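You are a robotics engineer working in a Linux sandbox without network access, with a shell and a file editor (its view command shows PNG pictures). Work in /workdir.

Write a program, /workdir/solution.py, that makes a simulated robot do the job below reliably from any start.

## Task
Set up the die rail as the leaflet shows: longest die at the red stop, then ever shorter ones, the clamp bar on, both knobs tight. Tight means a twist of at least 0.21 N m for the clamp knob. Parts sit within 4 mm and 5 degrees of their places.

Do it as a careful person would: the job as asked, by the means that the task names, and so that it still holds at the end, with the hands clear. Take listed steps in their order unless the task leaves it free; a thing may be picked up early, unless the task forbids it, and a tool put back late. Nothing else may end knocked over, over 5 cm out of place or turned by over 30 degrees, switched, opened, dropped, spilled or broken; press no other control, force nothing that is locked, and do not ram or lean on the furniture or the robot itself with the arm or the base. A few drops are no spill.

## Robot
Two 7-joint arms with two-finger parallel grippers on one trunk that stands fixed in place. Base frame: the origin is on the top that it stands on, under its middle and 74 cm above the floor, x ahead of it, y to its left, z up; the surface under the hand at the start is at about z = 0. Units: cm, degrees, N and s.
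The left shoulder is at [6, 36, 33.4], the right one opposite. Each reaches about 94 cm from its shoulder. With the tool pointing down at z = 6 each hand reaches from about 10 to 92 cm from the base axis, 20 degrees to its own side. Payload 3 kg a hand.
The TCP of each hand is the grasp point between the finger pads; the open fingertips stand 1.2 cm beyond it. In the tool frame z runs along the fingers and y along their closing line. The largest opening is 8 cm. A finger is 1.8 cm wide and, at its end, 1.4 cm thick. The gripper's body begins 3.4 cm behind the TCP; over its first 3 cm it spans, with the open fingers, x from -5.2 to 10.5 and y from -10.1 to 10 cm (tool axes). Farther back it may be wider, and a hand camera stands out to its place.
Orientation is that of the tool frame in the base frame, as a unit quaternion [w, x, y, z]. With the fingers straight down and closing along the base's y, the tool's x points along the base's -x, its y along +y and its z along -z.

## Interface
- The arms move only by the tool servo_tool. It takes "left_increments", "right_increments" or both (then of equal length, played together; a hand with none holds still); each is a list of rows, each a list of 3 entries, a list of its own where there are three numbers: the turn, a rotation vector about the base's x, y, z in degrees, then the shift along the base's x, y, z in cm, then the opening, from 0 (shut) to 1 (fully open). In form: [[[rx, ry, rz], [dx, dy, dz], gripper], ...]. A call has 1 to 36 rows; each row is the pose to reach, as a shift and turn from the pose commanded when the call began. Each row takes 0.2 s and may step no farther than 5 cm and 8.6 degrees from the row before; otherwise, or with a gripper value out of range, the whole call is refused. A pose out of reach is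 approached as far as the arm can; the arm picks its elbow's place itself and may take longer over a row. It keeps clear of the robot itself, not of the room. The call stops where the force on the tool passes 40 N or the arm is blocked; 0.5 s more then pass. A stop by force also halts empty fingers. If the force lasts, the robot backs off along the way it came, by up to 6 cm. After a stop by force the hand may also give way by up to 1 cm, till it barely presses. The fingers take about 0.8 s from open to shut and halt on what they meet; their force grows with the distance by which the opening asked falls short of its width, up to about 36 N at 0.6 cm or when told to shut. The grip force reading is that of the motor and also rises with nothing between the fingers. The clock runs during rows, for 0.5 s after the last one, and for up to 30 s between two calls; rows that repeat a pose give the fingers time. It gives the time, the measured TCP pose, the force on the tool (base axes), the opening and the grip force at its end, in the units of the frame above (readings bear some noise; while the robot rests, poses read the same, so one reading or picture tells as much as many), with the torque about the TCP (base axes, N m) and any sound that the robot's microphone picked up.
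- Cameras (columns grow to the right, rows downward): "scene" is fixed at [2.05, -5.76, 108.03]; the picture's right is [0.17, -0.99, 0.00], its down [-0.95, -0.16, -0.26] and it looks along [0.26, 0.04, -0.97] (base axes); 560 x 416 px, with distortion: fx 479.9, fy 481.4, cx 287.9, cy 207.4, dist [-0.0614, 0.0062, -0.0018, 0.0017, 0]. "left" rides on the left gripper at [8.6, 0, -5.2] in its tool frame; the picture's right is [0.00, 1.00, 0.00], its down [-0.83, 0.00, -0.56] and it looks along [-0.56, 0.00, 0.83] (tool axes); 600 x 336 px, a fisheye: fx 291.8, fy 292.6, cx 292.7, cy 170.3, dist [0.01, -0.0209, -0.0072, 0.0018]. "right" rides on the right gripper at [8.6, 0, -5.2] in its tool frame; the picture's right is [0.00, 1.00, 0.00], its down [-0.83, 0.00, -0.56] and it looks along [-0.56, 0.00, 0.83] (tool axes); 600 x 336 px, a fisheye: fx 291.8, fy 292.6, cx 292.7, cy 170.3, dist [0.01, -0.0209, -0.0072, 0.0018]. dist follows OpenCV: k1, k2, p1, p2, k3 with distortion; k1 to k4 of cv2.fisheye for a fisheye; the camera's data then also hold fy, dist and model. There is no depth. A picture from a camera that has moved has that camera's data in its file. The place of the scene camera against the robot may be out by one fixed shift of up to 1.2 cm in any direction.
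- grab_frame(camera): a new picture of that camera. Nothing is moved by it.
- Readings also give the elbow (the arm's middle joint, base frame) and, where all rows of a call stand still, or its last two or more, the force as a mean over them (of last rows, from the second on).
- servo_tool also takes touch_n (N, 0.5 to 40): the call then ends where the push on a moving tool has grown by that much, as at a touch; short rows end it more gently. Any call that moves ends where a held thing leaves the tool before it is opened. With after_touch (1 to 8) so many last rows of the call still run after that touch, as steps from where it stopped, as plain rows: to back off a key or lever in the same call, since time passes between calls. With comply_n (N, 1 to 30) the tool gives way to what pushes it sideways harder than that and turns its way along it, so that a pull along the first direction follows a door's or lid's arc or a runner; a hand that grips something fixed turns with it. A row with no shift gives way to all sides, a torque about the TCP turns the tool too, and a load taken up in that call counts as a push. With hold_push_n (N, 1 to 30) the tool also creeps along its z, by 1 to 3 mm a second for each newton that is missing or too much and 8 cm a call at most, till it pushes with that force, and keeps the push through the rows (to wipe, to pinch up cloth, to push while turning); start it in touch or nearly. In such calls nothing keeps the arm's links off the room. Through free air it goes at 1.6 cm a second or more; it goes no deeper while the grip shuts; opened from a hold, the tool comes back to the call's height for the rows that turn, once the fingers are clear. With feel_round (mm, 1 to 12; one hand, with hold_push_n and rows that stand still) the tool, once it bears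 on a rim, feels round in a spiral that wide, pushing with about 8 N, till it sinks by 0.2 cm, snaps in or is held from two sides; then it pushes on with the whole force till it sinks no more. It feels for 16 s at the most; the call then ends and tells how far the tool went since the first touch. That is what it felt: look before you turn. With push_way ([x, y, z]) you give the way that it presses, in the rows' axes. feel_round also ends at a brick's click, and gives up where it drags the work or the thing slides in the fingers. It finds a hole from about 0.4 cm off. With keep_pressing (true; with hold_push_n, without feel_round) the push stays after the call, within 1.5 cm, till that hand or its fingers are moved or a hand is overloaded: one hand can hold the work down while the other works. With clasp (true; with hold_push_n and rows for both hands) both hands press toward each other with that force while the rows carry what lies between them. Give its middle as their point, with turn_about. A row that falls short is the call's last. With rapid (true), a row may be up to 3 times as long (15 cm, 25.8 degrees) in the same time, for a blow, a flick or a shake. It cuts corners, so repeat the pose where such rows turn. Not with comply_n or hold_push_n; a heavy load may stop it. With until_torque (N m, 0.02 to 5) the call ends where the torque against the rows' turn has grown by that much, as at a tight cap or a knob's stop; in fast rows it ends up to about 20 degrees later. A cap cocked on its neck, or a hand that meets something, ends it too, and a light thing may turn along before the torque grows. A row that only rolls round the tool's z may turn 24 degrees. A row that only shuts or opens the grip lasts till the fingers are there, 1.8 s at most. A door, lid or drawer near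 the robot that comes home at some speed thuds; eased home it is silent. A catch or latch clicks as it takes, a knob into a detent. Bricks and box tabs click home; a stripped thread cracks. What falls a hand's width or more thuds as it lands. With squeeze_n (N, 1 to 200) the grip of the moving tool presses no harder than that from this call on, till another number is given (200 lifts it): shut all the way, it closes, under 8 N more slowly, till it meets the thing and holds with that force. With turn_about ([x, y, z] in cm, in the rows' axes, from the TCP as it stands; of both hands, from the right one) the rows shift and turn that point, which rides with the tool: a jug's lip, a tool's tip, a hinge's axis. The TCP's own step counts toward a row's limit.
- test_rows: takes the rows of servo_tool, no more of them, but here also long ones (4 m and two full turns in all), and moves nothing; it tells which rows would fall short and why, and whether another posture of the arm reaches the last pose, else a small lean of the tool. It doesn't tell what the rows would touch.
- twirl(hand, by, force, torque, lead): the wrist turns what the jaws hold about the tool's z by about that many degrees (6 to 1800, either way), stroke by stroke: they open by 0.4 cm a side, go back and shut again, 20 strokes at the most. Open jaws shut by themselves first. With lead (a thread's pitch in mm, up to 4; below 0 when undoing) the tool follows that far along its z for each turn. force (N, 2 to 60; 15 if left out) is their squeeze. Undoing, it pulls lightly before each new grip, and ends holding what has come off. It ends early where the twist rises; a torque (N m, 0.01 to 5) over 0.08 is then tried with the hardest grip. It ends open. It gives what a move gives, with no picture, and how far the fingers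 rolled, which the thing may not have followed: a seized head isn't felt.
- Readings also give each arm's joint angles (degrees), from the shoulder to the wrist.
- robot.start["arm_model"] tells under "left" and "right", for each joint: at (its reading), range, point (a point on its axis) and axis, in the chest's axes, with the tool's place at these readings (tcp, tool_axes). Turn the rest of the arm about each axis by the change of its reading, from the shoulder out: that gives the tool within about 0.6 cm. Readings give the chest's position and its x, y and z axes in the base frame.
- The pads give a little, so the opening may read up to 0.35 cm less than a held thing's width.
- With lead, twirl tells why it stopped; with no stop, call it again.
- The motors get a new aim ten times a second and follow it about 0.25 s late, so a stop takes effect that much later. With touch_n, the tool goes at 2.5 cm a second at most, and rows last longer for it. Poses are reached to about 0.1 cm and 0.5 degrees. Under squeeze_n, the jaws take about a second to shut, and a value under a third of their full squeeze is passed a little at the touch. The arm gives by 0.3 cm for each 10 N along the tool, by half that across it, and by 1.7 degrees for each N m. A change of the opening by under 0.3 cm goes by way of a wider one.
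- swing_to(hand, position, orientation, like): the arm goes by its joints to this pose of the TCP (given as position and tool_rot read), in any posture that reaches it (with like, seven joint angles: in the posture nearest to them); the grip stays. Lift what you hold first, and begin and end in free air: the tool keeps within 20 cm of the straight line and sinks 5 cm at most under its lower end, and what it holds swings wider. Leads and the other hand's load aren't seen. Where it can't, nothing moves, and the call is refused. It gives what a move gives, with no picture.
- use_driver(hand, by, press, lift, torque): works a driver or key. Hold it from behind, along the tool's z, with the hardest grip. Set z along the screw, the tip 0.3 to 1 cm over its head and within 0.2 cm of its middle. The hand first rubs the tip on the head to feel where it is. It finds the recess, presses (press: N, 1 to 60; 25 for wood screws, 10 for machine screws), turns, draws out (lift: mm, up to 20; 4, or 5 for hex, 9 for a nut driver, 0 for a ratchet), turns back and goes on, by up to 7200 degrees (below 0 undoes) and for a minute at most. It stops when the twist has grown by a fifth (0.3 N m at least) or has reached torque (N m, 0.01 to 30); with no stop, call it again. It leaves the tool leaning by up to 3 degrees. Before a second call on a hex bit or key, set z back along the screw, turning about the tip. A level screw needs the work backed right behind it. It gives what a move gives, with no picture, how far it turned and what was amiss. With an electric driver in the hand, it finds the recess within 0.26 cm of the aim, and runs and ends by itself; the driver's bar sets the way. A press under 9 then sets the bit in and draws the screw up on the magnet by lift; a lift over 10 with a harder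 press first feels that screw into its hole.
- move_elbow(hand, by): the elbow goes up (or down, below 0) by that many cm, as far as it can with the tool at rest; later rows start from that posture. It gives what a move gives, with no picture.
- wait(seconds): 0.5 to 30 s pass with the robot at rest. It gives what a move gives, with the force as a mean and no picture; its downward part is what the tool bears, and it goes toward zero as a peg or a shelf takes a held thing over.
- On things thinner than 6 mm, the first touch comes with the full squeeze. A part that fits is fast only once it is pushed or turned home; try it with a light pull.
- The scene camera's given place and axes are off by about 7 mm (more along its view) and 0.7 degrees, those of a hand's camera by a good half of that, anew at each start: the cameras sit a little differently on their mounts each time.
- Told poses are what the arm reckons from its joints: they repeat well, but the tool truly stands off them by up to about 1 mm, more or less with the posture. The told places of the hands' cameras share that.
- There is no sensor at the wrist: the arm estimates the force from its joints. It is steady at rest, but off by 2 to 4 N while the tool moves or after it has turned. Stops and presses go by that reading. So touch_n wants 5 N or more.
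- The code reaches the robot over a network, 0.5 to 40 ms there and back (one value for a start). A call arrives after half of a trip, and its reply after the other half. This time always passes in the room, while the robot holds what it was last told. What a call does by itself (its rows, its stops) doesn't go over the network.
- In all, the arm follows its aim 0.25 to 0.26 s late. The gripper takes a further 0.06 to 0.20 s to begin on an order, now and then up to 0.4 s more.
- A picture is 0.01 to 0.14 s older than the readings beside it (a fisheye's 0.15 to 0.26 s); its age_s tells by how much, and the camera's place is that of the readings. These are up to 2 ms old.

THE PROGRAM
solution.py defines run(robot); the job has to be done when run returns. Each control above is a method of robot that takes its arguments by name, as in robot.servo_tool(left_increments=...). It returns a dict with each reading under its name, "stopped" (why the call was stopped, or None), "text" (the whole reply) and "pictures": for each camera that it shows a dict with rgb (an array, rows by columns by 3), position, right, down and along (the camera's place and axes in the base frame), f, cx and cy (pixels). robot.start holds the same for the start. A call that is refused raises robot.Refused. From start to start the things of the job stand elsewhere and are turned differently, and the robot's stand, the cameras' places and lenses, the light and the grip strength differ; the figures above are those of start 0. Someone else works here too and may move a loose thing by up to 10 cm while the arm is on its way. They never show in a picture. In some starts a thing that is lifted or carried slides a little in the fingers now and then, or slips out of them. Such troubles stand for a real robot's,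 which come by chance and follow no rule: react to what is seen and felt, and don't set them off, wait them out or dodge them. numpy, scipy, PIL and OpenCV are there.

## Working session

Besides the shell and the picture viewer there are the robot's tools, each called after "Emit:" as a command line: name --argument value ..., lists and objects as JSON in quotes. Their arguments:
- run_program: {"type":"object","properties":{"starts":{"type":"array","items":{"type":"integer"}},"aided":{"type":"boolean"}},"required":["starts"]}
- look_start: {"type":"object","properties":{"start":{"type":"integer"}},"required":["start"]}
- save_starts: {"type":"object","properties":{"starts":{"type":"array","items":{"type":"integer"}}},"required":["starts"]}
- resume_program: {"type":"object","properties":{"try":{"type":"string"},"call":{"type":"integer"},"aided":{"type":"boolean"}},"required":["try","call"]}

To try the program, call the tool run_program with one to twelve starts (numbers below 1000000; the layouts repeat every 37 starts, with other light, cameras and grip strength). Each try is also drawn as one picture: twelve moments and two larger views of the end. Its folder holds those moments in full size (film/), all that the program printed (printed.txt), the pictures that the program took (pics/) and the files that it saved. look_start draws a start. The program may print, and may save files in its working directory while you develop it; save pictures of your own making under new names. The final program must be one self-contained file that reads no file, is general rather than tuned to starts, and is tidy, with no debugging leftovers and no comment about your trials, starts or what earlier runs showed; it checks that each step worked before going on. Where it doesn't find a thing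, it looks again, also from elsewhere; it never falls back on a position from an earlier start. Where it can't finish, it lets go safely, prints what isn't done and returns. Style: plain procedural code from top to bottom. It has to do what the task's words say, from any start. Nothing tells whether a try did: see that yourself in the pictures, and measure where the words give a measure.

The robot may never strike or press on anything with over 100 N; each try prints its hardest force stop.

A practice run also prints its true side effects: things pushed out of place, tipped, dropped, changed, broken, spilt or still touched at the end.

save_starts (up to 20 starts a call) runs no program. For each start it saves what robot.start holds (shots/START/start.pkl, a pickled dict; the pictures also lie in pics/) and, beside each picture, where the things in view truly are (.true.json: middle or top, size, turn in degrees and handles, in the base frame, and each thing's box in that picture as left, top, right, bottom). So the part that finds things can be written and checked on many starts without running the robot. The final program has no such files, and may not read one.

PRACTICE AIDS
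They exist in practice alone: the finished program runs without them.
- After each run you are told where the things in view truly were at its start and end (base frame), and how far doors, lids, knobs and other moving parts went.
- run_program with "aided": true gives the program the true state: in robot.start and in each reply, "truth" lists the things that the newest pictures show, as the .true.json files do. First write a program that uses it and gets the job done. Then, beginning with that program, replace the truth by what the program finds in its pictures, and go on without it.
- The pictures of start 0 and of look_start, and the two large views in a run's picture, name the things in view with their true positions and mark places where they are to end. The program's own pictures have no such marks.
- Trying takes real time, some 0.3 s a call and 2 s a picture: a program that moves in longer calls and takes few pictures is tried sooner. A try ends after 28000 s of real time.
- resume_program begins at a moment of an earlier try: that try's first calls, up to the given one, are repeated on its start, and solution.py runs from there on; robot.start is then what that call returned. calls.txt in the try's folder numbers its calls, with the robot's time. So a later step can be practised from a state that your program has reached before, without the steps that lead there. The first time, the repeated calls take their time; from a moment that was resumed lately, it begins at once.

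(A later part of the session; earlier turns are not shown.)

```bash
cd /workdir && cat src/p2_plan.py src/p6_choose.py
```

```text
# ---------------------------------------------------------------- clearances and ways

# The robot's middle post and the feet of its arms.
ROBOT_BOXES = np.array([((-8, -5.3, 0), (5.2, 5.3, 14.5)), ((-14, -4, 0), (0, 4, 70)),
                        ((-10, 26.5, 0), (7, 45.5, 2)), ((-10, -45.5, 0), (7, -26.5, 2))], float)


def obstacles(things, stand=ROBOT_BOXES):
    """The boxes of things and of the robot's stand, as arrays of axes, middles and half sizes."""
    parts = [(np.eye(4), box) for box in stand]
    for thing in things:
        pose = thing["pose"]
        if thing["kind"] == "leaflet":
            parts.append((pose @ turn("y", -LEAFLET_LEAN), np.array(((12, -21, 0), (20, 21, 20)))))
        parts += [(pose, box) for box in boxes(thing)]
    return (np.reshape([pose[:3, :3] for pose, _ in parts], (-1, 3, 3)),
            np.reshape([carry(pose, box.mean(0)) for pose, box in parts], (-1, 3)),
            np.reshape([(box[1] - box[0]) / 2 for _, box in parts], (-1, 3)))


def all_but(*left_out):
    return [thing for thing in state["things"] if not any(thing is other for other in left_out)]


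def things_of(kind, fitted=False):
    return [thing for thing in state["things"] if thing["kind"] == kind and thing.get("fitted", False) == fitted]


def box_gaps(points, solid):
    """Distance from each point to each box; below zero inside it."""
    axes, middles, halves = solid
    local = (points.reshape(-1, 3) @ np.hstack(axes)).reshape(-1, len(axes), 3)
    outside = np.abs(local - np.einsum("ni,nij->nj", middles, axes)) - halves
    gaps = np.sqrt((np.maximum(outside, 0) ** 2).sum(2)) + np.minimum(outside.max(2), 0)
    return gaps.reshape(points.shape[:-1] + (len(axes),))


def cloud_gap(points, solid, cap=4.0):
    """Least distance from some points to the boxes, up to a cap."""
    axes, middles, halves = solid
    reach = np.einsum("nij,nj->ni", np.abs(axes), halves) + cap
    near = ((middles + reach > points.min(0)) & (middles - reach < points.max(0))).all(1)
    if not near.any():
        return cap
    return min(cap, box_gaps(points, (axes[near], middles[near], halves[near])).min())


def finger_points(opening):
    one = FINGER + (0, opening / 2, 0)
    return np.concatenate([one, one * (1, -1, 1)])


def hand_gap(pose, opening, solid):
    """Clearance of a hand; the fingers, whose place is known best, count as 0.3 cm slimmer."""
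    body, fingers = carry(pose, HAND_BODY), carry(pose, finger_points(opening))
    return min(cloud_gap(body, solid), body[:, 2].min(),
               cloud_gap(fingers, solid) + 0.3, fingers[:, 2].min() + 0.5)


def arm_gap(hand, joints, solid, other_joints, balls=ARM_BALLS):
    """Clearance of an arm from the table, the boxes, itself and the other arm, for each posture."""
    places = ball_places(hand, joints)
    some = places[:, balls]
    room = (np.minimum(box_gaps(some, solid).min(2), some[..., 2]) - BALL_RADIUS[balls]).min(1)
    own = norm(places[:, WRIST_BALLS, None] - places[:, None, LOWER_BALLS], axis=3)
    own = (own - BALL_RADIUS[WRIST_BALLS, None] - BALL_RADIUS[LOWER_BALLS]).min((1, 2))
    others = ball_places(OTHER[hand], other_joints)
    squares = (places ** 2).sum(2)[..., None] + (others ** 2).sum(1) - 2 * places @ others.T
    apart = (np.sqrt(np.maximum(squares, 0)) - BALL_RADIUS[:, None] - BALL_RADIUS).min((1, 2))
    return np.minimum(room, np.minimum(own, apart) - 0.5)


def awkwardness(joints):
    """How far postures are from a relaxed one, with room at every joint."""
    room = np.minimum(joints - JOINT_LOW, JOINT_HIGH - joints)
    tight = np.clip((25, 20, 25, 14, 25, 20, 20) - room, 0, None) / (25, 20, 25, 14, 25, 20, 20)
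    stretched = np.clip(50 - joints[..., 3], 0, None) / 15
    return (6 * (tight ** 2).sum(-1) + stretched ** 2 + (joints[..., 2] / 90) ** 2
            + (joints[..., 4] / 90) ** 2 + 0.3 * (joints[..., 0] / 90) ** 2)


def best_posture(hand, poses, solid, other_joints=PARKED, start=None):
    """The best posture for the first pose from which the others follow smoothly, and its cost."""
    firsts = latest = postures(hand, poses[0])
    if start is not None:
        firsts = latest = firsts[np.abs(firsts - start).max(1) < 12]
    stages = [latest]
    for pose in poses[1:]:
        options = postures(hand, pose)
        if not len(options) or not len(latest):
            return None, np.inf
        steps = norm(latest[:, None] - options, axis=2)
        smooth = steps.min(1) < 45
        latest = options[steps.argmin(1)[smooth]]
        stages = [stage[smooth] for stage in stages] + [latest]
    if not len(latest):
        return None, np.inf
    stages = np.array(stages)
    costs = awkwardness(stages).max(0)
    order = np.argsort(costs)
    order = np.union1d(order[:16:2], order[::max(1, len(order) // 16)])
    gaps = arm_gap(hand, stages[:, order].reshape(-1, 7), solid, other_joints).reshape(len(poses), -1).min(0)
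    costs = np.where(gaps > 1, costs[order] + np.clip(4 - gaps, 0, None) ** 2 / 3, np.inf)
    if not np.isfinite(costs.min()):
        return None, np.inf
    return stages[0, order[costs.argmin()]], costs.min()


def way_gaps(hand, joints, solid):
    """Clearance of the whole arm and of what it holds, for each posture."""
    gaps = arm_gap(hand, joints, solid, joints_of(OTHER[hand]), np.arange(8, len(BALLS)))
    held = state["held"][hand]
    if held:
        places, rotations = link_frames(hand, joints)
        points = carry(held["in_hand"], box_surface(boxes(held), 3))
        points = points @ np.swapaxes(rotations[:, -1], 1, 2) + places[:, -1:]
        gaps = np.minimum(gaps, np.minimum(box_gaps(points, solid).min(2), points[..., 2]).min(1))
    return gaps


def find_way(hand, start, goal):
    """Postures that lead to the goal by straight, clear steps of the joints."""
    solid = obstacles(all_but(*state["held"].values()))
    ends = np.array([start, goal])
    end_gaps = way_gaps(hand, ends, solid)

    def clear(a, b):
        line = np.linspace(a, b, int(np.abs(b - a).max() / 3) + 2)
        from_ends = np.abs(line[:, None] - ends).max(2)
        needed = np.minimum(3, (np.minimum(end_gaps, 3) - 0.4 + from_ends / 25).min(1))
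        return (way_gaps(hand, line, solid) > needed).all()

    def raised(joints):
        found = [joints]
        for height in (6, 14):
            options = postures(hand, shift(z=height) @ tool_pose(hand, joints))
            if len(options):
                found.append(options[norm(options - joints, axis=1).argmin()])
        return [option for option in found if option is joints or clear(joints, option)]

    if clear(start, goal):
        return [goal]
    firsts, lasts = raised(start), raised(goal)
    middle = (start + goal) / 2
    detours = [None] + [(1 - share) * middle + share * PARKED for share in (0.3, 0.6, 1)]
    detours += list(np.clip(middle + state["random"].normal(0, 1, (150, 7)) * np.linspace(15, 70, 150)[:, None],
                            JOINT_LOW + 15, JOINT_HIGH - 15))
    for detour in detours:
        for first, last in itertools.product(firsts, lasts) if detour is None else [(firsts[-1], lasts[-1])]:
            stops = [first] + ([] if detour is None else [detour]) + [last]
            if all(clear(a, b) for a, b in zip(stops, stops[1:])):
                way = stops + [goal]
                return [b for a, b in zip([start] + way, way) if np.abs(b - a).max() > 0.5]
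    raise Setback(f"no clear way for the {hand} arm")


# ---------------------------------------------------------------- moving

def joints_of(hand):
    return np.array(state["now"][hand + "_joint angles"])


def pose_of(hand):
    w, x, y, z = state["now"][hand + "_tool_rot"]
    return frame(Rotation.from_quat((x, y, z, w)).as_matrix(), state["now"][hand + "_position"])


def opening_of(hand):
    return state["now"][hand + "_gripper_width"]


def order(control, **arguments):
    """Call a control of the robot and keep its readings; returns why it stopped, if it did."""
    robot = state["robot"]
    try:
        state["now"] = {**state["now"], **getattr(robot, control)(**arguments)}
    except robot.Refused as refusal:
        raise Setback(f"{control} was refused: {refusal}") from None
    return state["now"]["stopped"]


def rows_to(hand, target, count):
    here = pose_of(hand)
    rotation, offset = rotation_vector(target @ inv(here)), target[:3, 3] - here[:3, 3]
    return [[(rotation * i / count).tolist(), (offset * i / count).tolist(), state["grip"][hand] / 8]
            for i in range(1, count + 1)]


def glide(targets, step=2.5, **options):
    """Move hands in straight lines to their targets, a step per row; returns why it stopped."""
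    count = 1
    for hand, target in targets.items():
        here = pose_of(hand)
        count = max(count, norm(target[:3, 3] - here[:3, 3]) / step, norm(rotation_vector(target @ inv(here))) / 6)
    count = min(34, int(np.ceil(count)))
    rows = {hand + "_increments": rows_to(hand, target, count) for hand, target in targets.items()}
    return order("servo_tool", **{name: each + each[-1:] for name, each in rows.items()}, **options)


def feel(targets, step, force):
    """Glide up to a touch; returns whether there was one. Joint friction can feign it, so it must repeat."""
    for _ in range(5):
        before = {hand: pose_of(hand)[:3, 3] for hand in targets}
        if not glide(targets, step, touch_n=force):
            return False
        if max(norm(pose_of(hand)[:3, 3] - before[hand]) for hand in targets) < 0.1:
            break
    return True


def set_grip(openings, **options):
    """Set the fingers of hands to openings in cm; 0 grips."""
    state["grip"].update(openings)
    rows = {hand + "_increments": [[[0, 0, 0], [0, 0, 0], opening / 8]] * 2 for hand, opening in openings.items()}
    order("servo_tool", **rows, **options)


def swing(hand, goal):
    """Take an arm through free air to a posture."""
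    if np.abs(joints_of(hand) - goal).max() < 1:
        return
    for joints in find_way(hand, joints_of(hand), goal):
        pose = tool_pose(hand, joints)
        x, y, z, w = Rotation.from_matrix(pose[:3, :3]).as_quat().tolist()
        stopped = order("swing_to", hand=hand, position=pose[:3, 3].tolist(), orientation=[w, x, y, z],
                        like=joints.tolist())
        if stopped:
            raise Setback(f"the {hand} arm was stopped on its way: {stopped}")


def park(hand):
    if np.abs(joints_of(hand) - PARKED).max() > 12:
        swing(hand, PARKED)


# ---------------------------------------------------------------- choosing grips and places

FREE_HEIGHT, LEAST_GAP, STEEPEST = 11.0, 0.55, 76
PAD_MIDDLE, PAD_HALF = 0.3, 0.9


def pad_pose(point, yaw, lean):
    """The tool with the middle of its pads at a point, leaning about its closing line."""
    return shift(*point) @ turn("z", yaw) @ turn("y", lean) @ DOWN @ shift(z=-PAD_MIDDLE)


def grips(thing):
    """Ways to hold a thing, the best first: the tool's pose in its frame, the width there and a cost."""
    ways = []
    if thing["kind"] == "die":
        half = thing["length"] / 2
        far = 0.55 if half < 1.6 else half - 1
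        for height, lean, yaw in itertools.product((3.9, 4.5), range(-110, 111, 10), (0, 180)):
            cost = (lean / 30) ** 2 + (height - 3.9)
            for along in (0, far, -far):
                ways.append((pad_pose((along, 0, height), yaw, lean), DIE_BODY, cost + abs(along)))
            for across in (0, 0.5, -0.5):
                ways.append((pad_pose((0, across, height), yaw + 90, lean), 2 * half, cost + abs(across) + half / 2))
    elif thing["kind"] == "bar":
        for along, lean, yaw in itertools.product(np.arange(-9, 9.1, 1.5), range(-30, 31, 10), (90, -90)):
            height = 0.2 + PAD_HALF * (np.cos(np.radians(lean)) + np.sin(np.radians(abs(lean))))
            ways.append((pad_pose((0, along, height), yaw, lean), BAR_WIDTH, (lean / 15) ** 2 + (along / 1.5) ** 2))
    else:
        for lean, yaw in itertools.product(range(-165, 181, 15), range(0, 360, 30)):
            height = 1.75 if abs(lean) < 100 else 1.0
            ways.append((pad_pose((0, 0, height), yaw, lean), KNOB_WIDTH, min(abs(lean) / 5, 6 + abs(lean) / 60)))
    own = obstacles([{**thing, "pose": np.eye(4)}], [])
    ways = [{"pose": pose, "width": width, "cost": cost} for pose, width, cost in ways
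            if cloud_gap(carry(pose, HAND_BODY), own) > 0.4]
    return sorted(ways, key=lambda grip: grip["cost"])


def lean_of(pose):
    return np.degrees(np.arccos(np.clip(-pose[2, 2], -1, 1)))


def stance(hand, thing, grip, margins, solid, roll=0):
    """How a hand comes down on a thing where it rests, with room to roll on by so much; None if it can't."""
    pose = thing["pose"] @ grip["pose"]
    if lean_of(pose) > STEEPEST or abs(pose[2, 1]) > 0.3:
        return None
    openings = [min(grip["width"] + margin, 8) for margin in margins]
    gaps = np.minimum([hand_gap(pose, opening, solid) for opening in openings], hand_gap(pose, grip["width"], solid))
    if max(gaps) < LEAST_GAP:
        return None
    choice = int(np.argmax(np.minimum(gaps, 1.2)))
    above = shift(z=max(FREE_HEIGHT - lowest(thing), 4)) @ pose
    if min(hand_gap(shift(z=4) @ pose, openings[choice], solid) + 2, hand_gap(above, openings[choice], solid)) < 2.5:
        return None
    posture, cost = best_posture(hand, [above] + [pose @ turn("z", by) for by in range(0, roll + 1, 40)], solid)
    if posture is None:
        return None
    cost += 4 * max(0, 1.2 - gaps[choice]) + choice + state["random"].uniform(0, state["setbacks"])
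    return {"hand": hand, "grip": grip, "place": thing["pose"], "opening": openings[choice],
            "posture": posture, "cost": cost}


def pick_ups(thing, ways, solid, enough=40):
    """Some ways to pick a thing up, the best first."""
    found = []
    for grip in ways:
        found += [pick for hand in HANDS if (pick := stance(hand, thing, grip, (2.6, 1.3), solid))]
        if len(found) >= enough:
            break
    return sorted(found, key=lambda pick: pick["cost"] + pick["grip"]["cost"])


def plan_to_goal(thing, goal, things):
    """The best way to take a thing straight to its goal: a pick and a put, or None."""
    solid = obstacles(things)
    ways = [grip for grip in grips(thing) if grip["width"] == goal["width"] and lean_of(grip["pose"]) <= goal["lean"]]
    best = (np.inf, None)
    for pick in pick_ups(thing, ways, solid):
        cost = pick["cost"] + pick["grip"]["cost"]
        if cost > best[0]:
            break
        for place in goal["places"]:
            put = stance(pick["hand"], {**thing, "pose": place}, pick["grip"], (1.0,), solid, goal["roll"])
            if put and cost + put["cost"] < best[0]:
                best = (cost + put["cost"], (pick, put))
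    return best[1]


def free_spots(thing, things):
    """Spots on the table with room round them, the roomiest and handiest first."""
    spots = GRID[::8, ::8][on_table(GRID[::8, ::8], 8)]
    room = box_gaps(spots + (0, 0, 0.5), obstacles(things)).min(1)
    stretch = np.min([np.abs(norm(spots[:, :2] - SHOULDER[hand][:2], axis=1) - 44) for hand in HANDS], 0)
    cost = (stretch / 8) ** 2 + norm(spots - centre(thing), axis=1) / 15 + np.clip(11 - room, 0, None) / 2
    cost += state["random"].uniform(0, 0.5 * state["setbacks"], len(cost))
    return [spots[i] for i in np.argsort(cost) if room[i] > 5]


def plan_to_table(thing, things, useful, rest, picks=None):
    """A pick and a put that take a thing to a free spot, where it rests turned so and useful(thing) holds."""
    solid = obstacles(things)
    if picks is None:
        rested = resting(thing, rest, 0, 0)["pose"]
        ways = [grip for grip in grips(thing) if lean_of(rested @ grip["pose"]) < STEEPEST
                and hand_gap(rested @ grip["pose"], grip["width"], obstacles([], [])) > LEAST_GAP]
        picks = pick_ups(thing, ways, solid, 16)[:6]
    for spot in free_spots(thing, things)[:25] if picks else []:
        plans = []
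        for yaw in range(0, 360, 30):
            there = resting(thing, turn("z", yaw) @ rest, *spot[:2])
            outer = carry(there["pose"], box_surface(boxes(thing), 1.5))
            if cloud_gap(outer, solid) > 2 and on_table(outer, 3).all():
                plans += [(pick, put) for pick in picks
                          if (put := stance(pick["hand"], there, pick["grip"], (1.6,), solid))]
        plans.sort(key=lambda plan: plan[0]["cost"] + plan[0]["grip"]["cost"] + plan[1]["cost"])
        for pick, put in plans[:3]:
            if useful({**thing, "pose": put["place"]}):
                return pick, put
    return None


def as_it_lies(thing):
    """The turn of a thing as it would rest on the table."""
    return turn("z", heading(thing["pose"][:, 0])) if upright(thing) else frame(thing["pose"][:3, :3])


def plan_towards(thing, goal, things, moves=3):
    """The first of some moves that take a thing to its goal: a pick, a put and whether that is the goal."""
    plan = plan_to_goal(thing, goal, things) if upright(thing) else None
    if plan:
        return (*plan, True)
    steps = [(np.eye(4), 1)]
    if not upright(thing):
        steps += [(rest, 2) for rest in [as_it_lies(thing)] + list(RESTS[thing["kind"]].values())[1:]]
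    for rest, more in steps:
        if more < moves:
            plan = plan_to_table(thing, things, lambda there: plan_towards(there, goal, things, more), rest)
            if plan:
                return (*plan, False)
    return None


def plan_away(other, point):
    """A move that takes a loose thing well away from a point, or None."""
    plan = plan_to_table(other, all_but(other), lambda there: norm(centre(there) - point) > 18, as_it_lies(other))
    return plan and (other, *plan, False)


def plan_next_move(thing, goal):
    """What to carry next so that a thing gets to its goal: that thing, or a loose one that is in the way."""
    loose = [other for kind in RESTS for other in things_of(kind) if other is not thing]
    at_goal = carry(goal["places"][0], box_surface(boxes(thing), 1))
    for other in loose:
        if cloud_gap(at_goal, obstacles([other], [])) < 1 and (move := plan_away(other, at_goal[0])):
            return move
    move = plan_towards(thing, goal, all_but(thing))
    if move:
        return (thing, *move)
    near = sorted(loose, key=lambda other: box_gaps(centre(thing), obstacles([other], [])).min())[:3]
    for blocking in itertools.chain(*[itertools.combinations(near, count) for count in (1, 2, 3)]):
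        if plan_towards(thing, goal, all_but(thing, *blocking)):
            for other in blocking:
                if move := plan_away(other, centre(thing)):
                    return move
    raise Setback(f"no way to take hold of the {name(thing)}")
```

```bash
cd /workdir && cat src/p7_carry.py src/p8_job.py
```

```text
# ---------------------------------------------------------------- picking up and putting down

def rise(hands, height):
    glide({hand: shift(z=height) @ pose_of(hand) for hand in hands})


def rise_clear(hands):
    """Lift hands straight up until they, and what they hold, may swing freely."""
    targets = {}
    for hand in hands:
        pose, held = pose_of(hand), state["held"][hand]
        low = carry(pose, np.concatenate([HAND_BODY, finger_points(opening_of(hand))]))[:, 2].min()
        if held:
            low = min(low, lowest({**held, "pose": pose @ held["in_hand"]}))
        if low < FREE_HEIGHT - 0.5:
            targets[hand] = shift(z=FREE_HEIGHT - low) @ pose
    if targets:
        glide(targets)


def grips_width(hand, width):
    return -0.4 < opening_of(hand) - width < 0.25


def still_held(hand):
    thing = state["held"][hand]
    if not grips_width(hand, thing["width"]):
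        raise Setback(f"the {name(thing)} has slipped")


def close_on(thing, hands, width):
    openings = {hand: state["grip"][hand] for hand in hands}
    set_grip(dict.fromkeys(hands, 0))
    if not all(grips_width(hand, width) for hand in hands):
        set_grip(openings)
        raise Setback(f"the fingers missed the {name(thing)}")
    state["held"].update(dict.fromkeys(hands, thing))
    thing.update(width=width, pick=None)


def let_go(hands, opening):
    set_grip(dict.fromkeys(hands, opening))
    state["held"].update(dict.fromkeys(hands))


def in_fingers(hand, target, grip):
    """The pose of a thing in a hand that was aimed at a target; the fingers centre it between them."""
    x, _, z = (inv(pose_of(hand)) @ target)[:3, 3]
    return shift(x, 0, z) @ inv(grip)


def reach_for(thing, pick):
    """Bring open fingers round a thing, after a close look at it; returns the pose that was aimed at."""
    hand = pick["hand"]
    park(OTHER[hand])
    set_grip({hand: pick["opening"]})
    swing(hand, pick["posture"])
    view = take_view(hand)
    if thing["kind"] != "knob" or upright(thing):
        locate(thing, view)
    if thing["kind"] == "die":
        check_length(thing, view)
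    target = thing["pose"] @ pick["grip"]["pose"]
    if hand_gap(target, pick["opening"], obstacles(all_but(thing))) < LEAST_GAP - 0.3:
        raise Setback(f"there is no room round the {name(thing)}")
    glide({hand: shift(z=min(6.5, pose_of(hand)[2, 3] - target[2, 3])) @ target})
    feel({hand: target}, 0.5, 9)
    if pose_of(hand)[2, 3] > target[2, 3] + 0.3:
        raise Setback(f"the hand met something above the {name(thing)}")
    return target


def pick_up(thing, pick):
    hand, grip = pick["hand"], pick["grip"]
    target = reach_for(thing, pick)
    close_on(thing, [hand], grip["width"])
    thing.update(in_hand=in_fingers(hand, target, grip["pose"]), pick=pick)
    glide({hand: shift(z=1.5) @ pose_of(hand)}, 0.5)
    still_held(hand)
    rise_clear([hand])
    still_held(hand)


def look_at_held(hand, place):
    """See how the held thing sits in the fingers and that it can still go to its place; returns the picture."""
    thing = state["held"][hand]
    view = take_view(hand)
    still_held(hand)
    if not check_hold(hand, view):
        raise Setback(f"the {name(thing)} has turned in the fingers")
    if hand_gap(place @ inv(thing["in_hand"]), thing["width"] + 0.6, obstacles(all_but(thing))) < 0.15:
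        raise Setback(f"the {name(thing)} has slid too far in the fingers")
    return view


def lower(hand, place, step, beyond, force=7):
    """Lower the held thing to a place until it touches; returns how far above that place it is then."""
    held = state["held"][hand]
    feel({hand: shift(z=-beyond) @ place @ inv(held["in_hand"])}, step, force)
    still_held(hand)
    return (pose_of(hand) @ held["in_hand"])[2, 3] - place[2, 3]


def leave(hand, opening):
    let_go([hand], opening)
    glide({hand: shift(z=3) @ pose_of(hand)}, 0.8)
    rise_clear([hand])


def put_down(thing, put, leeway=0.6):
    """Set the held thing down; it may touch down so much too high."""
    hand, place = put["hand"], put["place"]
    swing(hand, put["posture"])
    view = take_view(hand)
    still_held(hand)
    nominal = thing["in_hand"]
    check_hold(hand, view)
    if hand_gap(place @ inv(thing["in_hand"]), put["opening"], obstacles(all_but(thing))) < 0.1:
        thing["in_hand"] = nominal
    glide({hand: shift(z=min(6, FREE_HEIGHT - lowest({**thing, "pose": place}))) @ place @ inv(thing["in_hand"])})
    lower(hand, shift(z=1) @ place, 0.5, 0, 10)
    if lower(hand, place, 0.15, 0.5) > leeway:
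        raise Setback(f"the {name(thing)} met something on its way down")
    thing["pose"] = place
    thing.pop("slot", None)
    leave(hand, put["opening"])


def fetch(thing, goal):
    """Pick a thing up so that it can go to its goal, moving it or others first if need be; returns the put."""
    for _ in range(8):
        moved, pick, put, last = plan_next_move(thing, goal)
        note("plan", moved, pick, put, last)
        pick_up(moved, pick)
        if last:
            return put
        put_down(moved, put)
        if moved["kind"] == "knob" and not upright(moved):
            raise Setback("the knob may have rolled")
    raise Setback(f"the {name(thing)} can't be brought to the rail")


def make_safe():
    """Put down what is still held, at a free spot if that can be done, and lift the hands clear."""
    order("wait", seconds=1)
    holding = [hand for hand in HANDS if state["held"][hand] and opening_of(hand) > 0.4]
    state["held"].update({hand: None for hand in HANDS if hand not in holding})
    if holding:
        thing = state["held"][holding[0]]
        pick, thing["pick"], thing["width"] = thing["pick"], None, opening_of(holding[0])
        plan = pick and plan_to_table(thing, all_but(thing), lambda there: True, as_it_lies(thing), [pick])
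        if plan:
            rise_clear(holding)
            put_down(thing, plan[1], 2.5)
        else:
            feel({hand: shift(z=1.2 - pose_of(hand)[2, 3]) @ pose_of(hand) for hand in holding}, 0.5, 8)
            let_go(holding, min(thing["width"] + 1, 8))
    rise_clear(HANDS)


# ---------------------------------------------------------------- the job

MOST_SETBACKS = 16
FIRST_TURN, THREAD_LEAD, RUN_DOWN_TORQUE, FINAL_TORQUE = 240, 1.25, 0.3, 0.45


def die_goal(length):
    """A die's place in the slot, behind all longer ones."""
    along = STOP_Y - sum(other for other in DIE_LENGTHS if other > length) - length / 2
    return {"width": DIE_BODY, "lean": 31, "roll": 0,
            "places": [state["rail"]["pose"] @ shift(0, along, SEAT_Z) @ turn("z", yaw) for yaw in (90, -90)]}


def fit_die(die):
    """Lower a die into the slot a little short of its place, and push it home."""
    put = fetch(die, die_goal(die["length"]))
    hand, seat = put["hand"], inv(state["rail"]["pose"]) @ put["place"]
    last = die["length"] == DIE_LENGTHS[-1]

    def tool(back, up):
        return rail @ shift(0, -back, up) @ seat @ inv(die["in_hand"])

    swing(hand, put["posture"])
    for _ in range(3):
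        rail = rail_seen(look_at_held(hand, put["place"]))
        glide({hand: tool(0.6, 6)})
        if not feel({hand: tool(0.6, 3)}, 0.5, 9):
            rail, back = rail_seen(look_at_held(hand, put["place"])), 0.4
            if last:  # its gap is so narrow that it has to find its neighbour by touch first
                feel({hand: tool(-0.25, 3)}, 0.06, 6)
                back = (inv(rail) @ (tool(0, 3) - pose_of(hand)))[1, 3] + 0.15
            glide({hand: tool(back, 3 if last else 1.8)}, 0.5, touch_n=12)
            above = lower(hand, rail @ shift(0, -back) @ seat, 0.2, 0.4)
            if above < 0.4:
                break
        still_held(hand)
        rise_clear([hand])
    else:
        raise Setback(f"the {name(die)} does not go into the slot")
    glide({hand: tool(back, above + 0.08)})
    feel({hand: tool(-0.4, above + 0.08)}, 0.08, 6)
    still_held(hand)
    die.update(pose=put["place"], slot=True)
    leave(hand, put["opening"])
    if not sits(die, take_view(hand)):
        raise Setback(f"the {name(die)} is not at its place")
    die["fitted"] = True


def check_row():
    """Make sure that all dies still stand in their places."""
    row = sorted(things_of("die", True), key=lambda die: -die["length"])
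    views = []
    for along in (5, -7):
        point = carry(state["rail"]["pose"], (0, along, 5))
        views += views_from(HANDS, [viewpoint(point, 21, yaw, -34) for yaw in (0, 20, -20)])
    for index, die in enumerate(row):
        if not any(sits(die, view) for view in nearest_views(views, centre(die), 2)):
            for later in row[index:]:
                later["fitted"] = False
            raise Setback(f"the {name(die)} has left its place")


def bar_goal():
    """The bar's resting place on top of the dies, where both hands can get at its ends."""
    return {"width": BAR_WIDTH, "lean": 31, "roll": 0,
            "places": [state["rail"]["pose"] @ shift(z=SEAT_Z + DIE_HEIGHT) @ turn("z", yaw) for yaw in (0, 180)]}


def make_room_for_bar(bar):
    """Shift the bar now if the dies, once they are in, would keep the hand from its middle."""
    later = [thing for thing in all_but(bar) if thing["kind"] != "die"]
    later += [{"kind": "die", "length": length, "pose": die_goal(length)["places"][0]} for length in DIE_LENGTHS]

    def trouble(there):
        plan = plan_to_goal(there, bar_goal(), later)
        return plan[0]["grip"]["cost"] if plan else np.inf

    present = trouble(bar)
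    if present > 8:
        ways = [grip for grip in grips(bar) if grip["cost"] < present - 6]
        picks = pick_ups(bar, ways, obstacles(all_but(bar)), 8)[:4]
        plan = plan_to_table(bar, all_but(bar), lambda there: trouble(there) < 2, as_it_lies(bar), picks)
        if plan:
            note("plan", bar, *plan, False)
            pick_up(bar, plan[0])
            put_down(bar, plan[1])


def take_bar_ends(bar):
    """Grip both ends of the bar, each camera looking in from outside; returns the bar's pose in each hand."""
    if bar["pose"][1, 1] < 0:
        bar["pose"] = bar["pose"] @ turn("z", 180)
    holds = {"left": pad_pose((0, 16.3, PAD_HALF), -90, 0), "right": pad_pose((0, -16.3, PAD_HALF), 90, 0)}
    solid, posture = obstacles(all_but(bar)), PARKED
    heights = (13 - lowest(bar), 4 - lowest(bar))
    set_grip(dict.fromkeys(HANDS, 6 if lowest(bar) > STUD_TOP else 4.4))
    park("right")
    for hand in HANDS:
        posture, _ = best_posture(hand, [shift(z=up) @ bar["pose"] @ holds[hand] for up in heights], solid, posture)
        if posture is None:
            raise Setback(f"the {hand} hand can't reach its end of the bar")
        swing(hand, posture)
    targets = {}
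    for hand in HANDS:
        locate(bar, take_view(hand))
        targets[hand] = bar["pose"] @ holds[hand]
    glide({hand: shift(z=2.5) @ targets[hand] for hand in HANDS})
    feel(targets, 0.4, 10)
    if any(pose_of(hand)[2, 3] > targets[hand][2, 3] + 0.3 for hand in HANDS):
        raise Setback("a hand met something at the end of the bar")
    close_on(bar, HANDS, BAR_WIDTH)
    return {hand: in_fingers(hand, targets[hand], holds[hand]) for hand in HANDS}


def fit_bar(bar):
    """Lay the bar on the dies, then take it over the studs by its ends, where the fingers have room."""
    rail = state["rail"]["pose"]
    x, y, z = carry(inv(rail), centre(bar))
    if not (-4 < x < 1 and abs(y) < 1.5 and z > RAIL_TOP):
        put_down(bar, fetch(bar, bar_goal()))
    in_hand = take_bar_ends(bar)
    misses = {hand: np.zeros(3) for hand in HANDS}

    def tools(across, height):
        place = rail @ shift(STUD_X + across, 0, height)
        return {hand: shift(*misses[hand]) @ place @ inv(in_hand[hand]) for hand in HANDS}

    def check_hands():
        for hand in HANDS:
            still_held(hand)

    rise(HANDS, 7.6 - min(lowest(bar), 7))
    check_hands()
    glide(tools(-0.4, 7.6), 0.7)
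    for _ in range(3):
        check_hands()
        feel(tools(-0.4, 6.3), 0.5, 10)
        glide(tools(0, 6.3), 0.2)
        for hand, side in zip(HANDS, (1, -1)):
            view = take_view(hand)
            check_hands()
            bar["in_hand"] = in_hand[hand]
            check_hold(hand, view, False)
            hole = carry(view["tool"] @ bar["in_hand"], (0, side * STUD_Y, 0))
            stud = carry(rail_seen(view), (STUD_X, side * STUD_Y, 6.3))
            misses[hand] += stud - hole + view["tool"][:3, 3] - tools(0, 6.3)[hand][:3, 3]
            note("miss", hand, (stud - hole).round(2), misses[hand].round(2))
        misses["left"][1] = misses["right"][1] = (misses["left"][1] + misses["right"][1]) / 2
        glide(tools(0, 6.0), 0.2)
        feel(tools(0, RIB_TOP - 0.3), 0.15, 10)
        check_hands()
        if all(pose_of(hand)[2, 3] < target[2, 3] + 0.4 for hand, target in tools(0, RIB_TOP).items()):
            break
        glide(tools(0, 6.3), 0.4)
    else:
        raise Setback("the bar does not go over the studs")
    let_go(HANDS, 4)
    bar["pose"] = rail @ shift(STUD_X, 0, RIB_TOP)
    rise_clear(HANDS)
    if not all(sits(bar, take_view(hand)) for hand in HANDS):
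        raise Setback("the bar is not at its place")
    bar["fitted"] = True


def knob_goal(side):
    seat = state["rail"]["pose"] @ shift(STUD_X, side * STUD_Y, STUD_TOP)
    return {"width": KNOB_WIDTH, "lean": 1, "roll": FIRST_TURN,
            "places": [seat @ turn("z", yaw) for yaw in range(0, 360, 30)]}


def roll(hand, angle):
    """Turn the held knob clockwise about its axis while pressing it down lightly."""
    axis = (pose_of(hand) @ state["held"][hand]["in_hand"] - pose_of(hand))[:3, 3]
    rows = [[[0, 0, -float(step)], [0, 0, 0], 0] for step in np.linspace(0, angle, abs(angle) // 8 + 1)[1:]]
    order("servo_tool", **{hand + "_increments": rows}, turn_about=axis.tolist(), hold_push_n=6)


def start_knob(knob, side):
    """Turn a knob onto its stud without letting go, and try with a light pull that the thread holds."""
    put = fetch(knob, knob_goal(side))
    hand, seat = put["hand"], inv(state["rail"]["pose"]) @ put["place"]
    for _ in range(3):
        swing(hand, put["posture"])
        rail = rail_seen(look_at_held(hand, put["place"]))
        feel({hand: rail @ shift(z=1.5) @ seat @ inv(knob["in_hand"])}, 0.7, 10)
        rail = rail_seen(look_at_held(hand, put["place"]))
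        glide({hand: rail @ shift(z=0.5) @ seat @ inv(knob["in_hand"])}, 0.4)
        above = lower(hand, rail @ seat, 0.1, 0.6, 6)
        note("above", round(above, 2))
        if abs(above) < 0.4:
            roll(hand, FIRST_TURN)
            low = pose_of(hand)
            glide({hand: shift(z=0.9) @ low}, 0.1, touch_n=16)
            still_held(hand)
            note("pull", round(pose_of(hand)[2, 3] - low[2, 3], 2))
            if pose_of(hand)[2, 3] < low[2, 3] + 0.2:
                break
        rise_clear([hand])
    else:
        raise Setback("the knob does not take on its stud")
    knob.update(pose=shift(z=-0.15) @ put["place"], fitted=True, side=side, tight=False)
    leave(hand, KNOB_WIDTH + 1.1)


def tighten(knob):
    """Run a knob down with a light grip, then finish it with a firm one."""
    ways = [grip for grip in grips(knob) if lean_of(grip["pose"]) < 1]
    solid = obstacles(all_but(knob))
    picks = [pick for grip in ways for hand in HANDS if (pick := stance(hand, knob, grip, (1.2,), solid, 120))]
    if not picks:
        raise Setback("no hand can reach the knob")
    pick = min(picks, key=lambda pick: pick["cost"] + norm(joints_of(pick["hand"]) - pick["posture"]) / 100)
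    hand = pick["hand"]
    reach_for(knob, pick)
    for _ in range(4):
        stopped = order("twirl", hand=hand, by=1000, force=15, torque=RUN_DOWN_TORQUE, lead=THREAD_LEAD)
        if stopped:
            break
    knob["pose"] = shift(z=RIB_TOP + BAR_THICKNESS - STUD_TOP) @ knob_goal(knob["side"])["places"][0]
    stops = [order("twirl", hand=hand, by=120, force=40, torque=FINAL_TORQUE, lead=THREAD_LEAD) for _ in range(2)]
    leave(hand, KNOB_WIDTH + 1.1)
    if any("nothing" in (stop or "") for stop in stops):
        knob["fitted"] = False
        raise Setback("the knob has come off")
    if not sits(knob, take_view(hand), 0.3) or "rose to the torque" not in (stops[-1] or ""):
        raise Setback("the knob is not tight yet")
    knob["tight"] = True


def work():
    """Do the steps of the leaflet that are still open, in their order."""
    while things_of("die"):
        make_room_for_bar(things_of("bar")[0])
        fit_die(max(things_of("die"), key=lambda die: die["length"]))
    for bar in things_of("bar"):
        if lowest(bar) < RAIL_TOP:
            check_row()
        fit_bar(bar)
    for side in (1, -1):
        if side not in [knob["side"] for knob in things_of("knob", True)]:
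            start_knob(max(things_of("knob"), key=lambda knob: side * centre(knob)[1]), side)
    for knob in things_of("knob", True)[::-1]:
        if not knob["tight"]:
            tighten(knob)


def open_steps():
    fitted = [die["length"] for die in things_of("die", True)]
    steps = [f"the {length * 10:.0f} mm die" for length in DIE_LENGTHS if length not in fitted]
    steps += [] if things_of("bar", True) else ["the clamp bar"]
    return steps + ["a tight knob"] * (2 - sum(knob["tight"] for knob in things_of("knob", True)))


def run(robot):
    state.update(robot=robot, now=robot.start, rail=None, things=[], held=dict.fromkeys(HANDS),
                 grip=dict.fromkeys(HANDS, 8), mount={hand: np.zeros(6) for hand in HANDS},
                 setbacks=0, random=np.random.default_rng(0))
    glide({hand: shift(z=max(0, 36 - pose_of(hand)[2, 3])) @ pose_of(hand) for hand in HANDS})
    finish()


def finish():
    while open_steps() and state["setbacks"] < MOST_SETBACKS:
        try:
            make_safe()
            take_stock()
            work()
        except Setback as setback:
            print(f"Trying again: {setback}.")
            state["setbacks"] += 1
    for _ in range(3):
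        try:
            make_safe()
            for hand in HANDS:
                park(hand)
            break
        except Setback as setback:
            print(f"While clearing the hands: {setback}.")
    print("Not done: " + ", ".join(open_steps()) + "." if open_steps() else "The die rail is set up.")
```

```bash
cd /workdir && cat src/p3_see.py
```

```text
# ---------------------------------------------------------------- pictures

CAMERA = shift(8.6, 0, -5.2) @ turn("y", -34)


def camera_pose(view):
    return view["told"] @ nudge(state["mount"][view["hand"]])


def project(view, points, camera=None):
    """Pixels of points in a fisheye picture."""
    camera = camera_pose(view) if camera is None else camera
    local = (np.asarray(points) - camera[:3, 3]) @ camera[:3, :3]
    radius = np.hypot(local[..., 0], local[..., 1]) + 1e-12
    angle = np.arctan2(radius, local[..., 2])
    bent = angle * np.polyval(view["lens"], np.minimum(angle ** 2, 1.6))
    return local[..., :2] * (bent / radius)[..., None] * view["focal"] + view["middle"]


def pixel_rays(view):
    """The direction of each pixel in the base frame, and its angle from the camera's axis."""
    rows, columns = view["rgb"].shape[:2]
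    flat = (np.stack(np.meshgrid(np.arange(columns), np.arange(rows)), -1) - view["middle"]) / view["focal"]
    bent = norm(flat, axis=2) + 1e-9
    table = np.linspace(0, 1.4, 200)
    angle = np.interp(bent, table * np.polyval(view["lens"], table ** 2), table)
    rays = np.dstack([flat * (np.sin(angle) / bent)[..., None], np.cos(angle)])
    return rays @ camera_pose(view)[:3, :3].T, angle


def pieces(box_list, longest=4.0):
    """Corners of boxes, cut so short that a fisheye hardly bends them."""
    cut = []
    for low, high in np.asarray(box_list, float):
        axes = [np.linspace(a, b, max(1, round((b - a) / longest - 0.3)) + 1) for a, b in zip(low, high)]
        for spans in itertools.product(*[list(zip(axis, axis[1:])) for axis in axes]):
            cut.append(np.where(CORNERS, np.array(spans)[:, 1], np.array(spans)[:, 0]))
    return np.array(cut)


def paint(mask, pixels):
    for part in np.round(pixels * 16).astype(np.int32):
        cv2.fillConvexPoly(mask, cv2.convexHull(part), 1, shift=4)
    return mask


def grown(mask, pixels):
    disc = cv2.getStructuringElement(cv2.MORPH_ELLIPSE, (2 * abs(pixels) + 1,) * 2)
    return (cv2.dilate if pixels > 0 else cv2.erode)(mask.astype(np.uint8), disc) > 0


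def outline(view, corners):
    """The pixels that convex pieces cover."""
    camera = camera_pose(view)
    ahead = ((corners - camera[:3, 3]) @ camera[:3, 2] > 0).all(1)
    return paint(np.zeros(view["rgb"].shape[:2], np.uint8), project(view, corners[ahead])) > 0


def silhouette(view, things):
    mask = np.zeros(view["rgb"].shape[:2], bool)
    for thing in things:
        mask |= outline(view, carry(thing["pose"], pieces(boxes(thing))))
    return mask


def read_picture(hand, picture):
    """A picture with its camera and, per pixel, what its colour says and whether the robot is in the way."""
    axes = np.array([picture["right"], picture["down"], picture["along"]]).T
    view = {"hand": hand, "rgb": picture["rgb"].astype(np.float32), "tool": pose_of(hand),
            "told": frame(Rotation.from_matrix(axes).as_matrix(), picture["position"]),
            "focal": np.array([picture["f"], picture["fy"]]), "middle": np.array([picture["cx"], picture["cy"]]),
            "lens": np.append(np.asarray(picture["dist"])[::-1], 1)}
    rays, angle = pixel_rays(view)
    eye = camera_pose(view)[:3, 3]
    hidden = outline(view, pieces(ROBOT_BOXES, 8))
    for arm, balls in ((hand, LOWER_BALLS), (OTHER[hand], np.arange(len(BALLS)))):
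        for middle, radius in zip(ball_places(arm, joints_of(arm))[balls] - eye, BALL_RADIUS[balls] + 0.6):
            hidden |= rays @ middle > np.sqrt(max(middle @ middle - radius ** 2, 1))
    finger = pieces(FINGER_BOXES) + (0, opening_of(hand) / 2, 0)
    own = np.concatenate([finger, finger * (1, -1, 1), pieces([((-2, -10, -4.5), (2, 10, -3.3))], 2)])
    own = outline(view, carry(view["tool"], own))
    view["open"] = ~hidden & ~grown(own, 4 if state["rail"] else 14) & (angle < 1.0)

    red, green, blue = np.moveaxis(cv2.GaussianBlur(view["rgb"], (0, 0), 0.7), 2, 0)
    blueness = (blue - red) / (blue + red + 6)
    usable = view["open"] & (rays[..., 2] < -0.2) & (red + green + blue > 60)
    level = np.percentile(blueness[usable], 80) if usable.sum() > 500 else 0.2
    table = usable & (np.abs(blueness - level) < 0.06)
    if table.any():
        level = np.median(blueness[table])
    light = red + green + blue
    view["solid"] = np.clip((level - blueness - 0.05) / 0.06, 0, 1)
    view["light"] = light / (np.median(light[table]) if table.any() else 250)
    plain = (view["open"] * (1 - view["solid"])).astype(np.float32)
    around = cv2.blur(plain * light, (61, 61)) / (cv2.blur(plain, (61, 61)) + 1e-3)
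    view["bare"] = plain * np.clip((light / (around + 1) - 0.75) / 0.2, 0, 1)
    tones = cv2.GaussianBlur(np.log(view["rgb"] + 25), (0, 0), 0.7) @ ((0.33, -0.8), (0.33, 0), (0.33, 0.8))
    down, right = np.gradient(tones, axis=(0, 1))
    power = (right ** 2 + down ** 2).sum(2) + 0.025 ** 2
    view["grain"] = ((right ** 2 - down ** 2).sum(2) / power, 2 * (right * down).sum(2) / power)
    view["red"] = np.clip(((red - green) / (red + green + 12) - 0.2) / 0.15, 0, 1)
    view["yellow"] = np.clip(((green - blue) / (green + blue + 12) - 0.14) / 0.1, 0, 1)
    return view


def take_view(hand):
    order("wait", seconds=0.5)
    order("grab_frame", camera=hand)
    return read_picture(hand, state["now"]["pictures"][hand])


def sample(view, image, points):
    """Values of an image at the pixels of points; not a number where they are not seen."""
    pixels = np.round(project(view, points)).astype(int)
    rows, columns = np.clip(pixels[..., 1], 0, len(image) - 1), np.clip(pixels[..., 0], 0, image.shape[1] - 1)
    seen = (rows == pixels[..., 1]) & (columns == pixels[..., 0]) & view["open"][rows, columns]
    return np.where(seen, image[rows, columns], np.nan)


# ---------------------------------------------------------------- fitting edges

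DIE_PROFILE = [(0.55, 0), (0.64, 0.25), (0.64, 1.2), (1.5, 1.2), (1.5, 2), (0.8, 2), (0.8, 5.2), (0.5, 5.2)]


def ring(radius, z, count, x=0.0, y=0.0):
    points = np.array([(x + radius * np.cos(a), y + radius * np.sin(a), z)
                       for a in np.linspace(0, 2 * np.pi, count + 1)])
    return list(zip(points, points[1:]))


def box_edges(box):
    corners = np.where(CORNERS, box[1], box[0])
    return [(corners[i], corners[j]) for i, j in itertools.combinations(range(8), 2) if i ^ j in (1, 2, 4)]


def edges(thing):
    """The sharp edges of a thing in its own frame, as pairs of ends."""
    kind, parts = thing["kind"], boxes(thing)
    if kind == "die":
        half = thing["length"] / 2
        profile = DIE_PROFILE + [(0, 4.72)] + [(-y, z) for y, z in DIE_PROFILE[::-1]]
        lines = [((-half, y, z), (half, y, z)) for y, z in profile if z != 0.25]
        lines += [((x, *a), (x, *b)) for a, b in zip(profile, profile[1:] + profile[:1]) for x in (-half, half)]
    elif kind == "rail":
        lines = [line for box in parts[2:5] for line in box_edges(box)]
        lines += [line for line in box_edges(((-4.45, -19, 0), (2.24, 19, RAIL_TOP))) if line[1][2] > 0]
        lines += [((x, -12.5, RAIL_TOP), (x, 12.5, RAIL_TOP)) for x in (-0.65, 0.65)]
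    elif kind == "bar":
        lines = box_edges(parts[0]) + ring(0.45, 1, 10, y=STUD_Y) + ring(0.45, 1, 10, y=-STUD_Y)
    elif kind == "knob":
        lines = ring(KNOB_CAP, KNOB_HEIGHT + 0.02, 36) + ring(KNOB_BOSS, 0.06, 36)
    else:
        lines = [line for box in parts[:2] for line in box_edges(box) if line[1][2] > 0]
    return np.array(lines, float)


def sight_boxes(thing):
    """Boxes that lie within a thing, to tell what it hides."""
    parts = boxes(thing)
    if thing["kind"] == "die":
        half = thing["length"] / 2
        parts[0, :, 1], parts[2, 1, 2] = (-0.55, 0.55), 4.72
        walls = [((-half, y - 0.15, 4), (half, y + 0.15, DIE_HEIGHT)) for y in (-0.65, 0.65)]
        parts = np.concatenate([parts, walls, [((-half, -0.64, 0.25), (half, 0.64, 1.3))]])
    return parts


def hidden_by(thing, points, eye, margin):
    """Which points lie behind a thing, seen from the eye."""
    back = inv(thing["pose"])
    points, eye = carry(back, points), carry(back, eye)
    hidden = np.zeros(len(points), bool)
    towards = eye - points + 1e-9
    for low, high in sight_boxes(thing):
        first, second = (low - margin - points) / towards, (high + margin - points) / towards
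        enter, leave = np.minimum(first, second).max(1), np.maximum(first, second).min(1)
        hidden |= (enter < leave) & (leave > 0) & (enter < 1)
    return hidden


def edge_points(thing, index, share):
    lines = edges(thing)[index]
    return lines[:, 0] + share[:, None] * (lines[:, 1] - lines[:, 0])


def visible_edges(view, thing, others, farthest):
    """Points on the edges of a thing that a picture shows: the edge, the share along it, pixel and direction."""
    lines = edges(thing)
    eye = camera_pose(view)[:3, 3]
    spacing = np.clip(norm(thing["pose"][:3, 3] - eye) / 100, 0.1, 0.4)
    counts = np.maximum(1, norm(lines[:, 1] - lines[:, 0], axis=1) / spacing).astype(int)
    index = np.repeat(np.arange(len(lines)), counts)
    share = np.concatenate([(np.arange(count) + 0.5) / count for count in counts])
    points = carry(thing["pose"], edge_points(thing, index, share))
    along = (lines[index, 1] - lines[index, 0]) @ thing["pose"][:3, :3].T
    pixels = project(view, points)
    tangent = project(view, points + 0.01 * along / norm(along, axis=1)[:, None]) - pixels
    keep = ~hidden_by(thing, points, eye, -0.02) & (norm(points - eye, axis=1) < farthest)
    keep &= ~np.isnan(sample(view, view["solid"], points)) & (norm(tangent, axis=1) > 0.02)
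    for other in others:
        keep &= ~hidden_by(other, points, eye, 0.1)
    tangent /= norm(tangent, axis=1)[:, None]
    kept = np.flatnonzero(keep)
    pairs = kept[cKDTree(pixels[kept]).query_pairs(2.5, output_type="ndarray")]
    crowded = (index[pairs[:, 0]] != index[pairs[:, 1]]) & (np.abs((tangent[pairs].prod(1)).sum(1)) > 0.95)
    keep[pairs[crowded & (norm(np.diff(points[pairs], axis=1)[:, 0], axis=1) > 1.3 * spacing)]] = False
    return index[keep], share[keep], pixels[keep], tangent[keep]


def agreement(views, thing, others):
    """How well the pictures show the edges of a thing: 1 if they have them all, about 0 by chance."""
    found = [np.zeros(0)]
    for view in views:
        _, _, pixels, tangent = visible_edges(view, thing, others, 60)
        straight, slanting = (map_coordinates(image, pixels[:, ::-1].T, order=1) for image in view["grain"])
        found.append(straight * (tangent[:, 1] ** 2 - tangent[:, 0] ** 2) - 2 * slanting * tangent.prod(1))
    found = np.concatenate(found)
    return found.sum() / max(len(found), 40)


def best_offset(view, trials, offsets, others):
    """Of some trial things, each at many offsets: the one whose edges lie best on those of a picture.

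    Earlier trials and smaller offsets are slightly preferred.
    """
    grain = np.dstack([cv2.GaussianBlur(image * view["open"], (0, 0), 1.2) for image in view["grain"]])
    best = (-np.inf, trials[0])
    for rank, thing in enumerate(trials):
        index, share, _, tangent = (part[::2] for part in visible_edges(view, thing, others, 60))
        pixels = project(view, carry(thing["pose"], edge_points(thing, index, share)) + offsets[:, None])
        columns, rows = np.moveaxis(np.clip(np.round(pixels).astype(int), 0, np.array(grain.shape[1::-1]) - 1), 2, 0)
        wanted = np.stack([tangent[:, 1] ** 2 - tangent[:, 0] ** 2, -2 * tangent.prod(1)], 1)
        scores = (grain[rows, columns] * wanted).sum((1, 2)) / max(len(index), 20)
        scores -= 0.005 * rank + 0.02 * norm(offsets, axis=1)
        if scores.max() > best[0]:
            best = (scores.max(), {**thing, "pose": shift(*offsets[scores.argmax()]) @ thing["pose"]})
    return best[1]


def lattice(*axes):
    return np.array(list(itertools.product(*axes)), float)


def match_edges(view, thing, others, search, farthest):
    """For points on the visible edges of a thing: where the picture shows the edge, and its normal."""
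    index, share, pixels, tangent = visible_edges(view, thing, others, farthest)
    normal = tangent[:, ::-1] * (1, -1)
    steps = np.arange(-search - 1.5, search + 1.6, 0.5)
    spots = pixels[:, None, None] + steps[:, None, None] * normal[:, None, None]
    spots = spots + np.array([-1, 0, 1])[:, None] * tangent[:, None, None]
    rgb = np.stack([map_coordinates(view["rgb"][..., i], spots[..., ::-1].reshape(-1, 2).T, order=1, mode="nearest")
                    .reshape(spots.shape[:3]).mean(2) for i in range(3)], -1)
    slope = 2 * gaussian_filter1d(rgb @ ((0.5, -1.2), (0.5, 0), (0.5, 1.2)), 1.3, axis=1, order=1)
    strength = norm(slope, axis=2)
    peak = (strength > np.roll(strength, 1, 1)) & (strength >= np.roll(strength, -1, 1)) & (strength > 3.5)
    merit = np.where(peak & (np.abs(steps) <= search), np.sqrt(strength) * np.exp(-(steps / search) ** 2), 0)
    best = np.clip(merit.argmax(1), 1, len(steps) - 2)
    before, top, after = (strength[np.arange(len(best)), best + i] for i in (-1, 0, 1))
    offset = steps[best] + 0.25 * (before - after) / (before - 2 * top + after - 1e-9)
    found = merit.max(1, initial=0) > 0
    return index[found], share[found], (pixels + offset[:, None] * normal)[found], normal[found], len(found)


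def solve(misses, start, spread, scale):
    """Robust least squares with a prior; misses() gives pixel errors for the values."""
    values = start.copy()
    errors = misses(values)
    slopes = np.stack([(misses(values + 1e-3 * unit) - errors) / 1e-3 for unit in np.eye(len(values))], 1)
    for _ in range(5):
        now = errors + slopes @ (values - start)
        weights = 1 / (1 + (now / scale) ** 2)
        normal = slopes.T @ (weights[:, None] * slopes) + np.diag(2 / spread ** 2)
        values = values - np.linalg.solve(normal, slopes.T @ (weights * now) + 2 * values / spread ** 2)
    return values


def fit_edges(views, thing, moved, spread, searches=(6, 4, 3, 2, 2), others=(), farthest=60):
    """Fit moved(thing, values) to the pictures; returns it and the share of its edges that were met."""
    if not views:
        return thing, 0
    spread = np.array(spread, float)
    values = np.zeros(len(spread))
    for search in searches:
        matches = [(view, match_edges(view, moved(thing, values), others, search, farthest)) for view in views]

        def misses(values):
            trial = moved(thing, values)
            return np.concatenate([
                ((project(view, carry(trial["pose"], edge_points(trial, index, share))) - pixels) * normal).sum(1)
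                for view, (index, share, pixels, normal, _) in matches])

        values = solve(misses, values, spread, max(0.7, search / 3))
    wanted = sum(match[4] for _, match in matches)
    return moved(thing, values), (np.abs(misses(values)) < 1).sum() / max(wanted, 30)


def slid(thing, values):
    """A thing moved on the table by x, y and a turn; a fourth value lengthens a die."""
    middle = centre(thing)
    pose = shift(*(middle + (*values[:2], 0))) @ turn("z", values[2]) @ shift(*-middle) @ thing["pose"]
    if len(values) < 4:
        return {**thing, "pose": pose}
    rise = abs(pose[2, 0]) * values[3] / 2
    return {**thing, "pose": shift(z=rise) @ pose, "length": thing["length"] + values[3]}


def calibrate(views, rail, others):
    """Fit the rail and how each camera sits on its hand to pictures from many sides."""
    spread = np.array([3, 3, 5] + 2 * ([0.15] * 3 + [0.15] * 3))
    values = np.concatenate([np.zeros(3), state["mount"]["left"], state["mount"]["right"]])

    def adopt(values):
        state["mount"] = {"left": values[3:9], "right": values[9:]}
        return slid(rail, values[:3])

    for search in (7, 6, 5, 4, 3, 2, 2):
        matches = [(view, match_edges(view, adopt(values), others, search, 55)) for view in views]
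        matches = [(view, edge_points(rail, index, share), pixels, normal)
                   for view, (index, share, pixels, normal, _) in matches]

        def misses(values):
            pose = adopt(values)["pose"]
            return np.concatenate([((project(view, carry(pose, points)) - pixels) * normal).sum(1)
                                   for view, points, pixels, normal in matches])

        values = solve(misses, values, spread, max(0.8, search / 3))
    error = np.median(np.abs(misses(values)))
    return adopt(values), error
```

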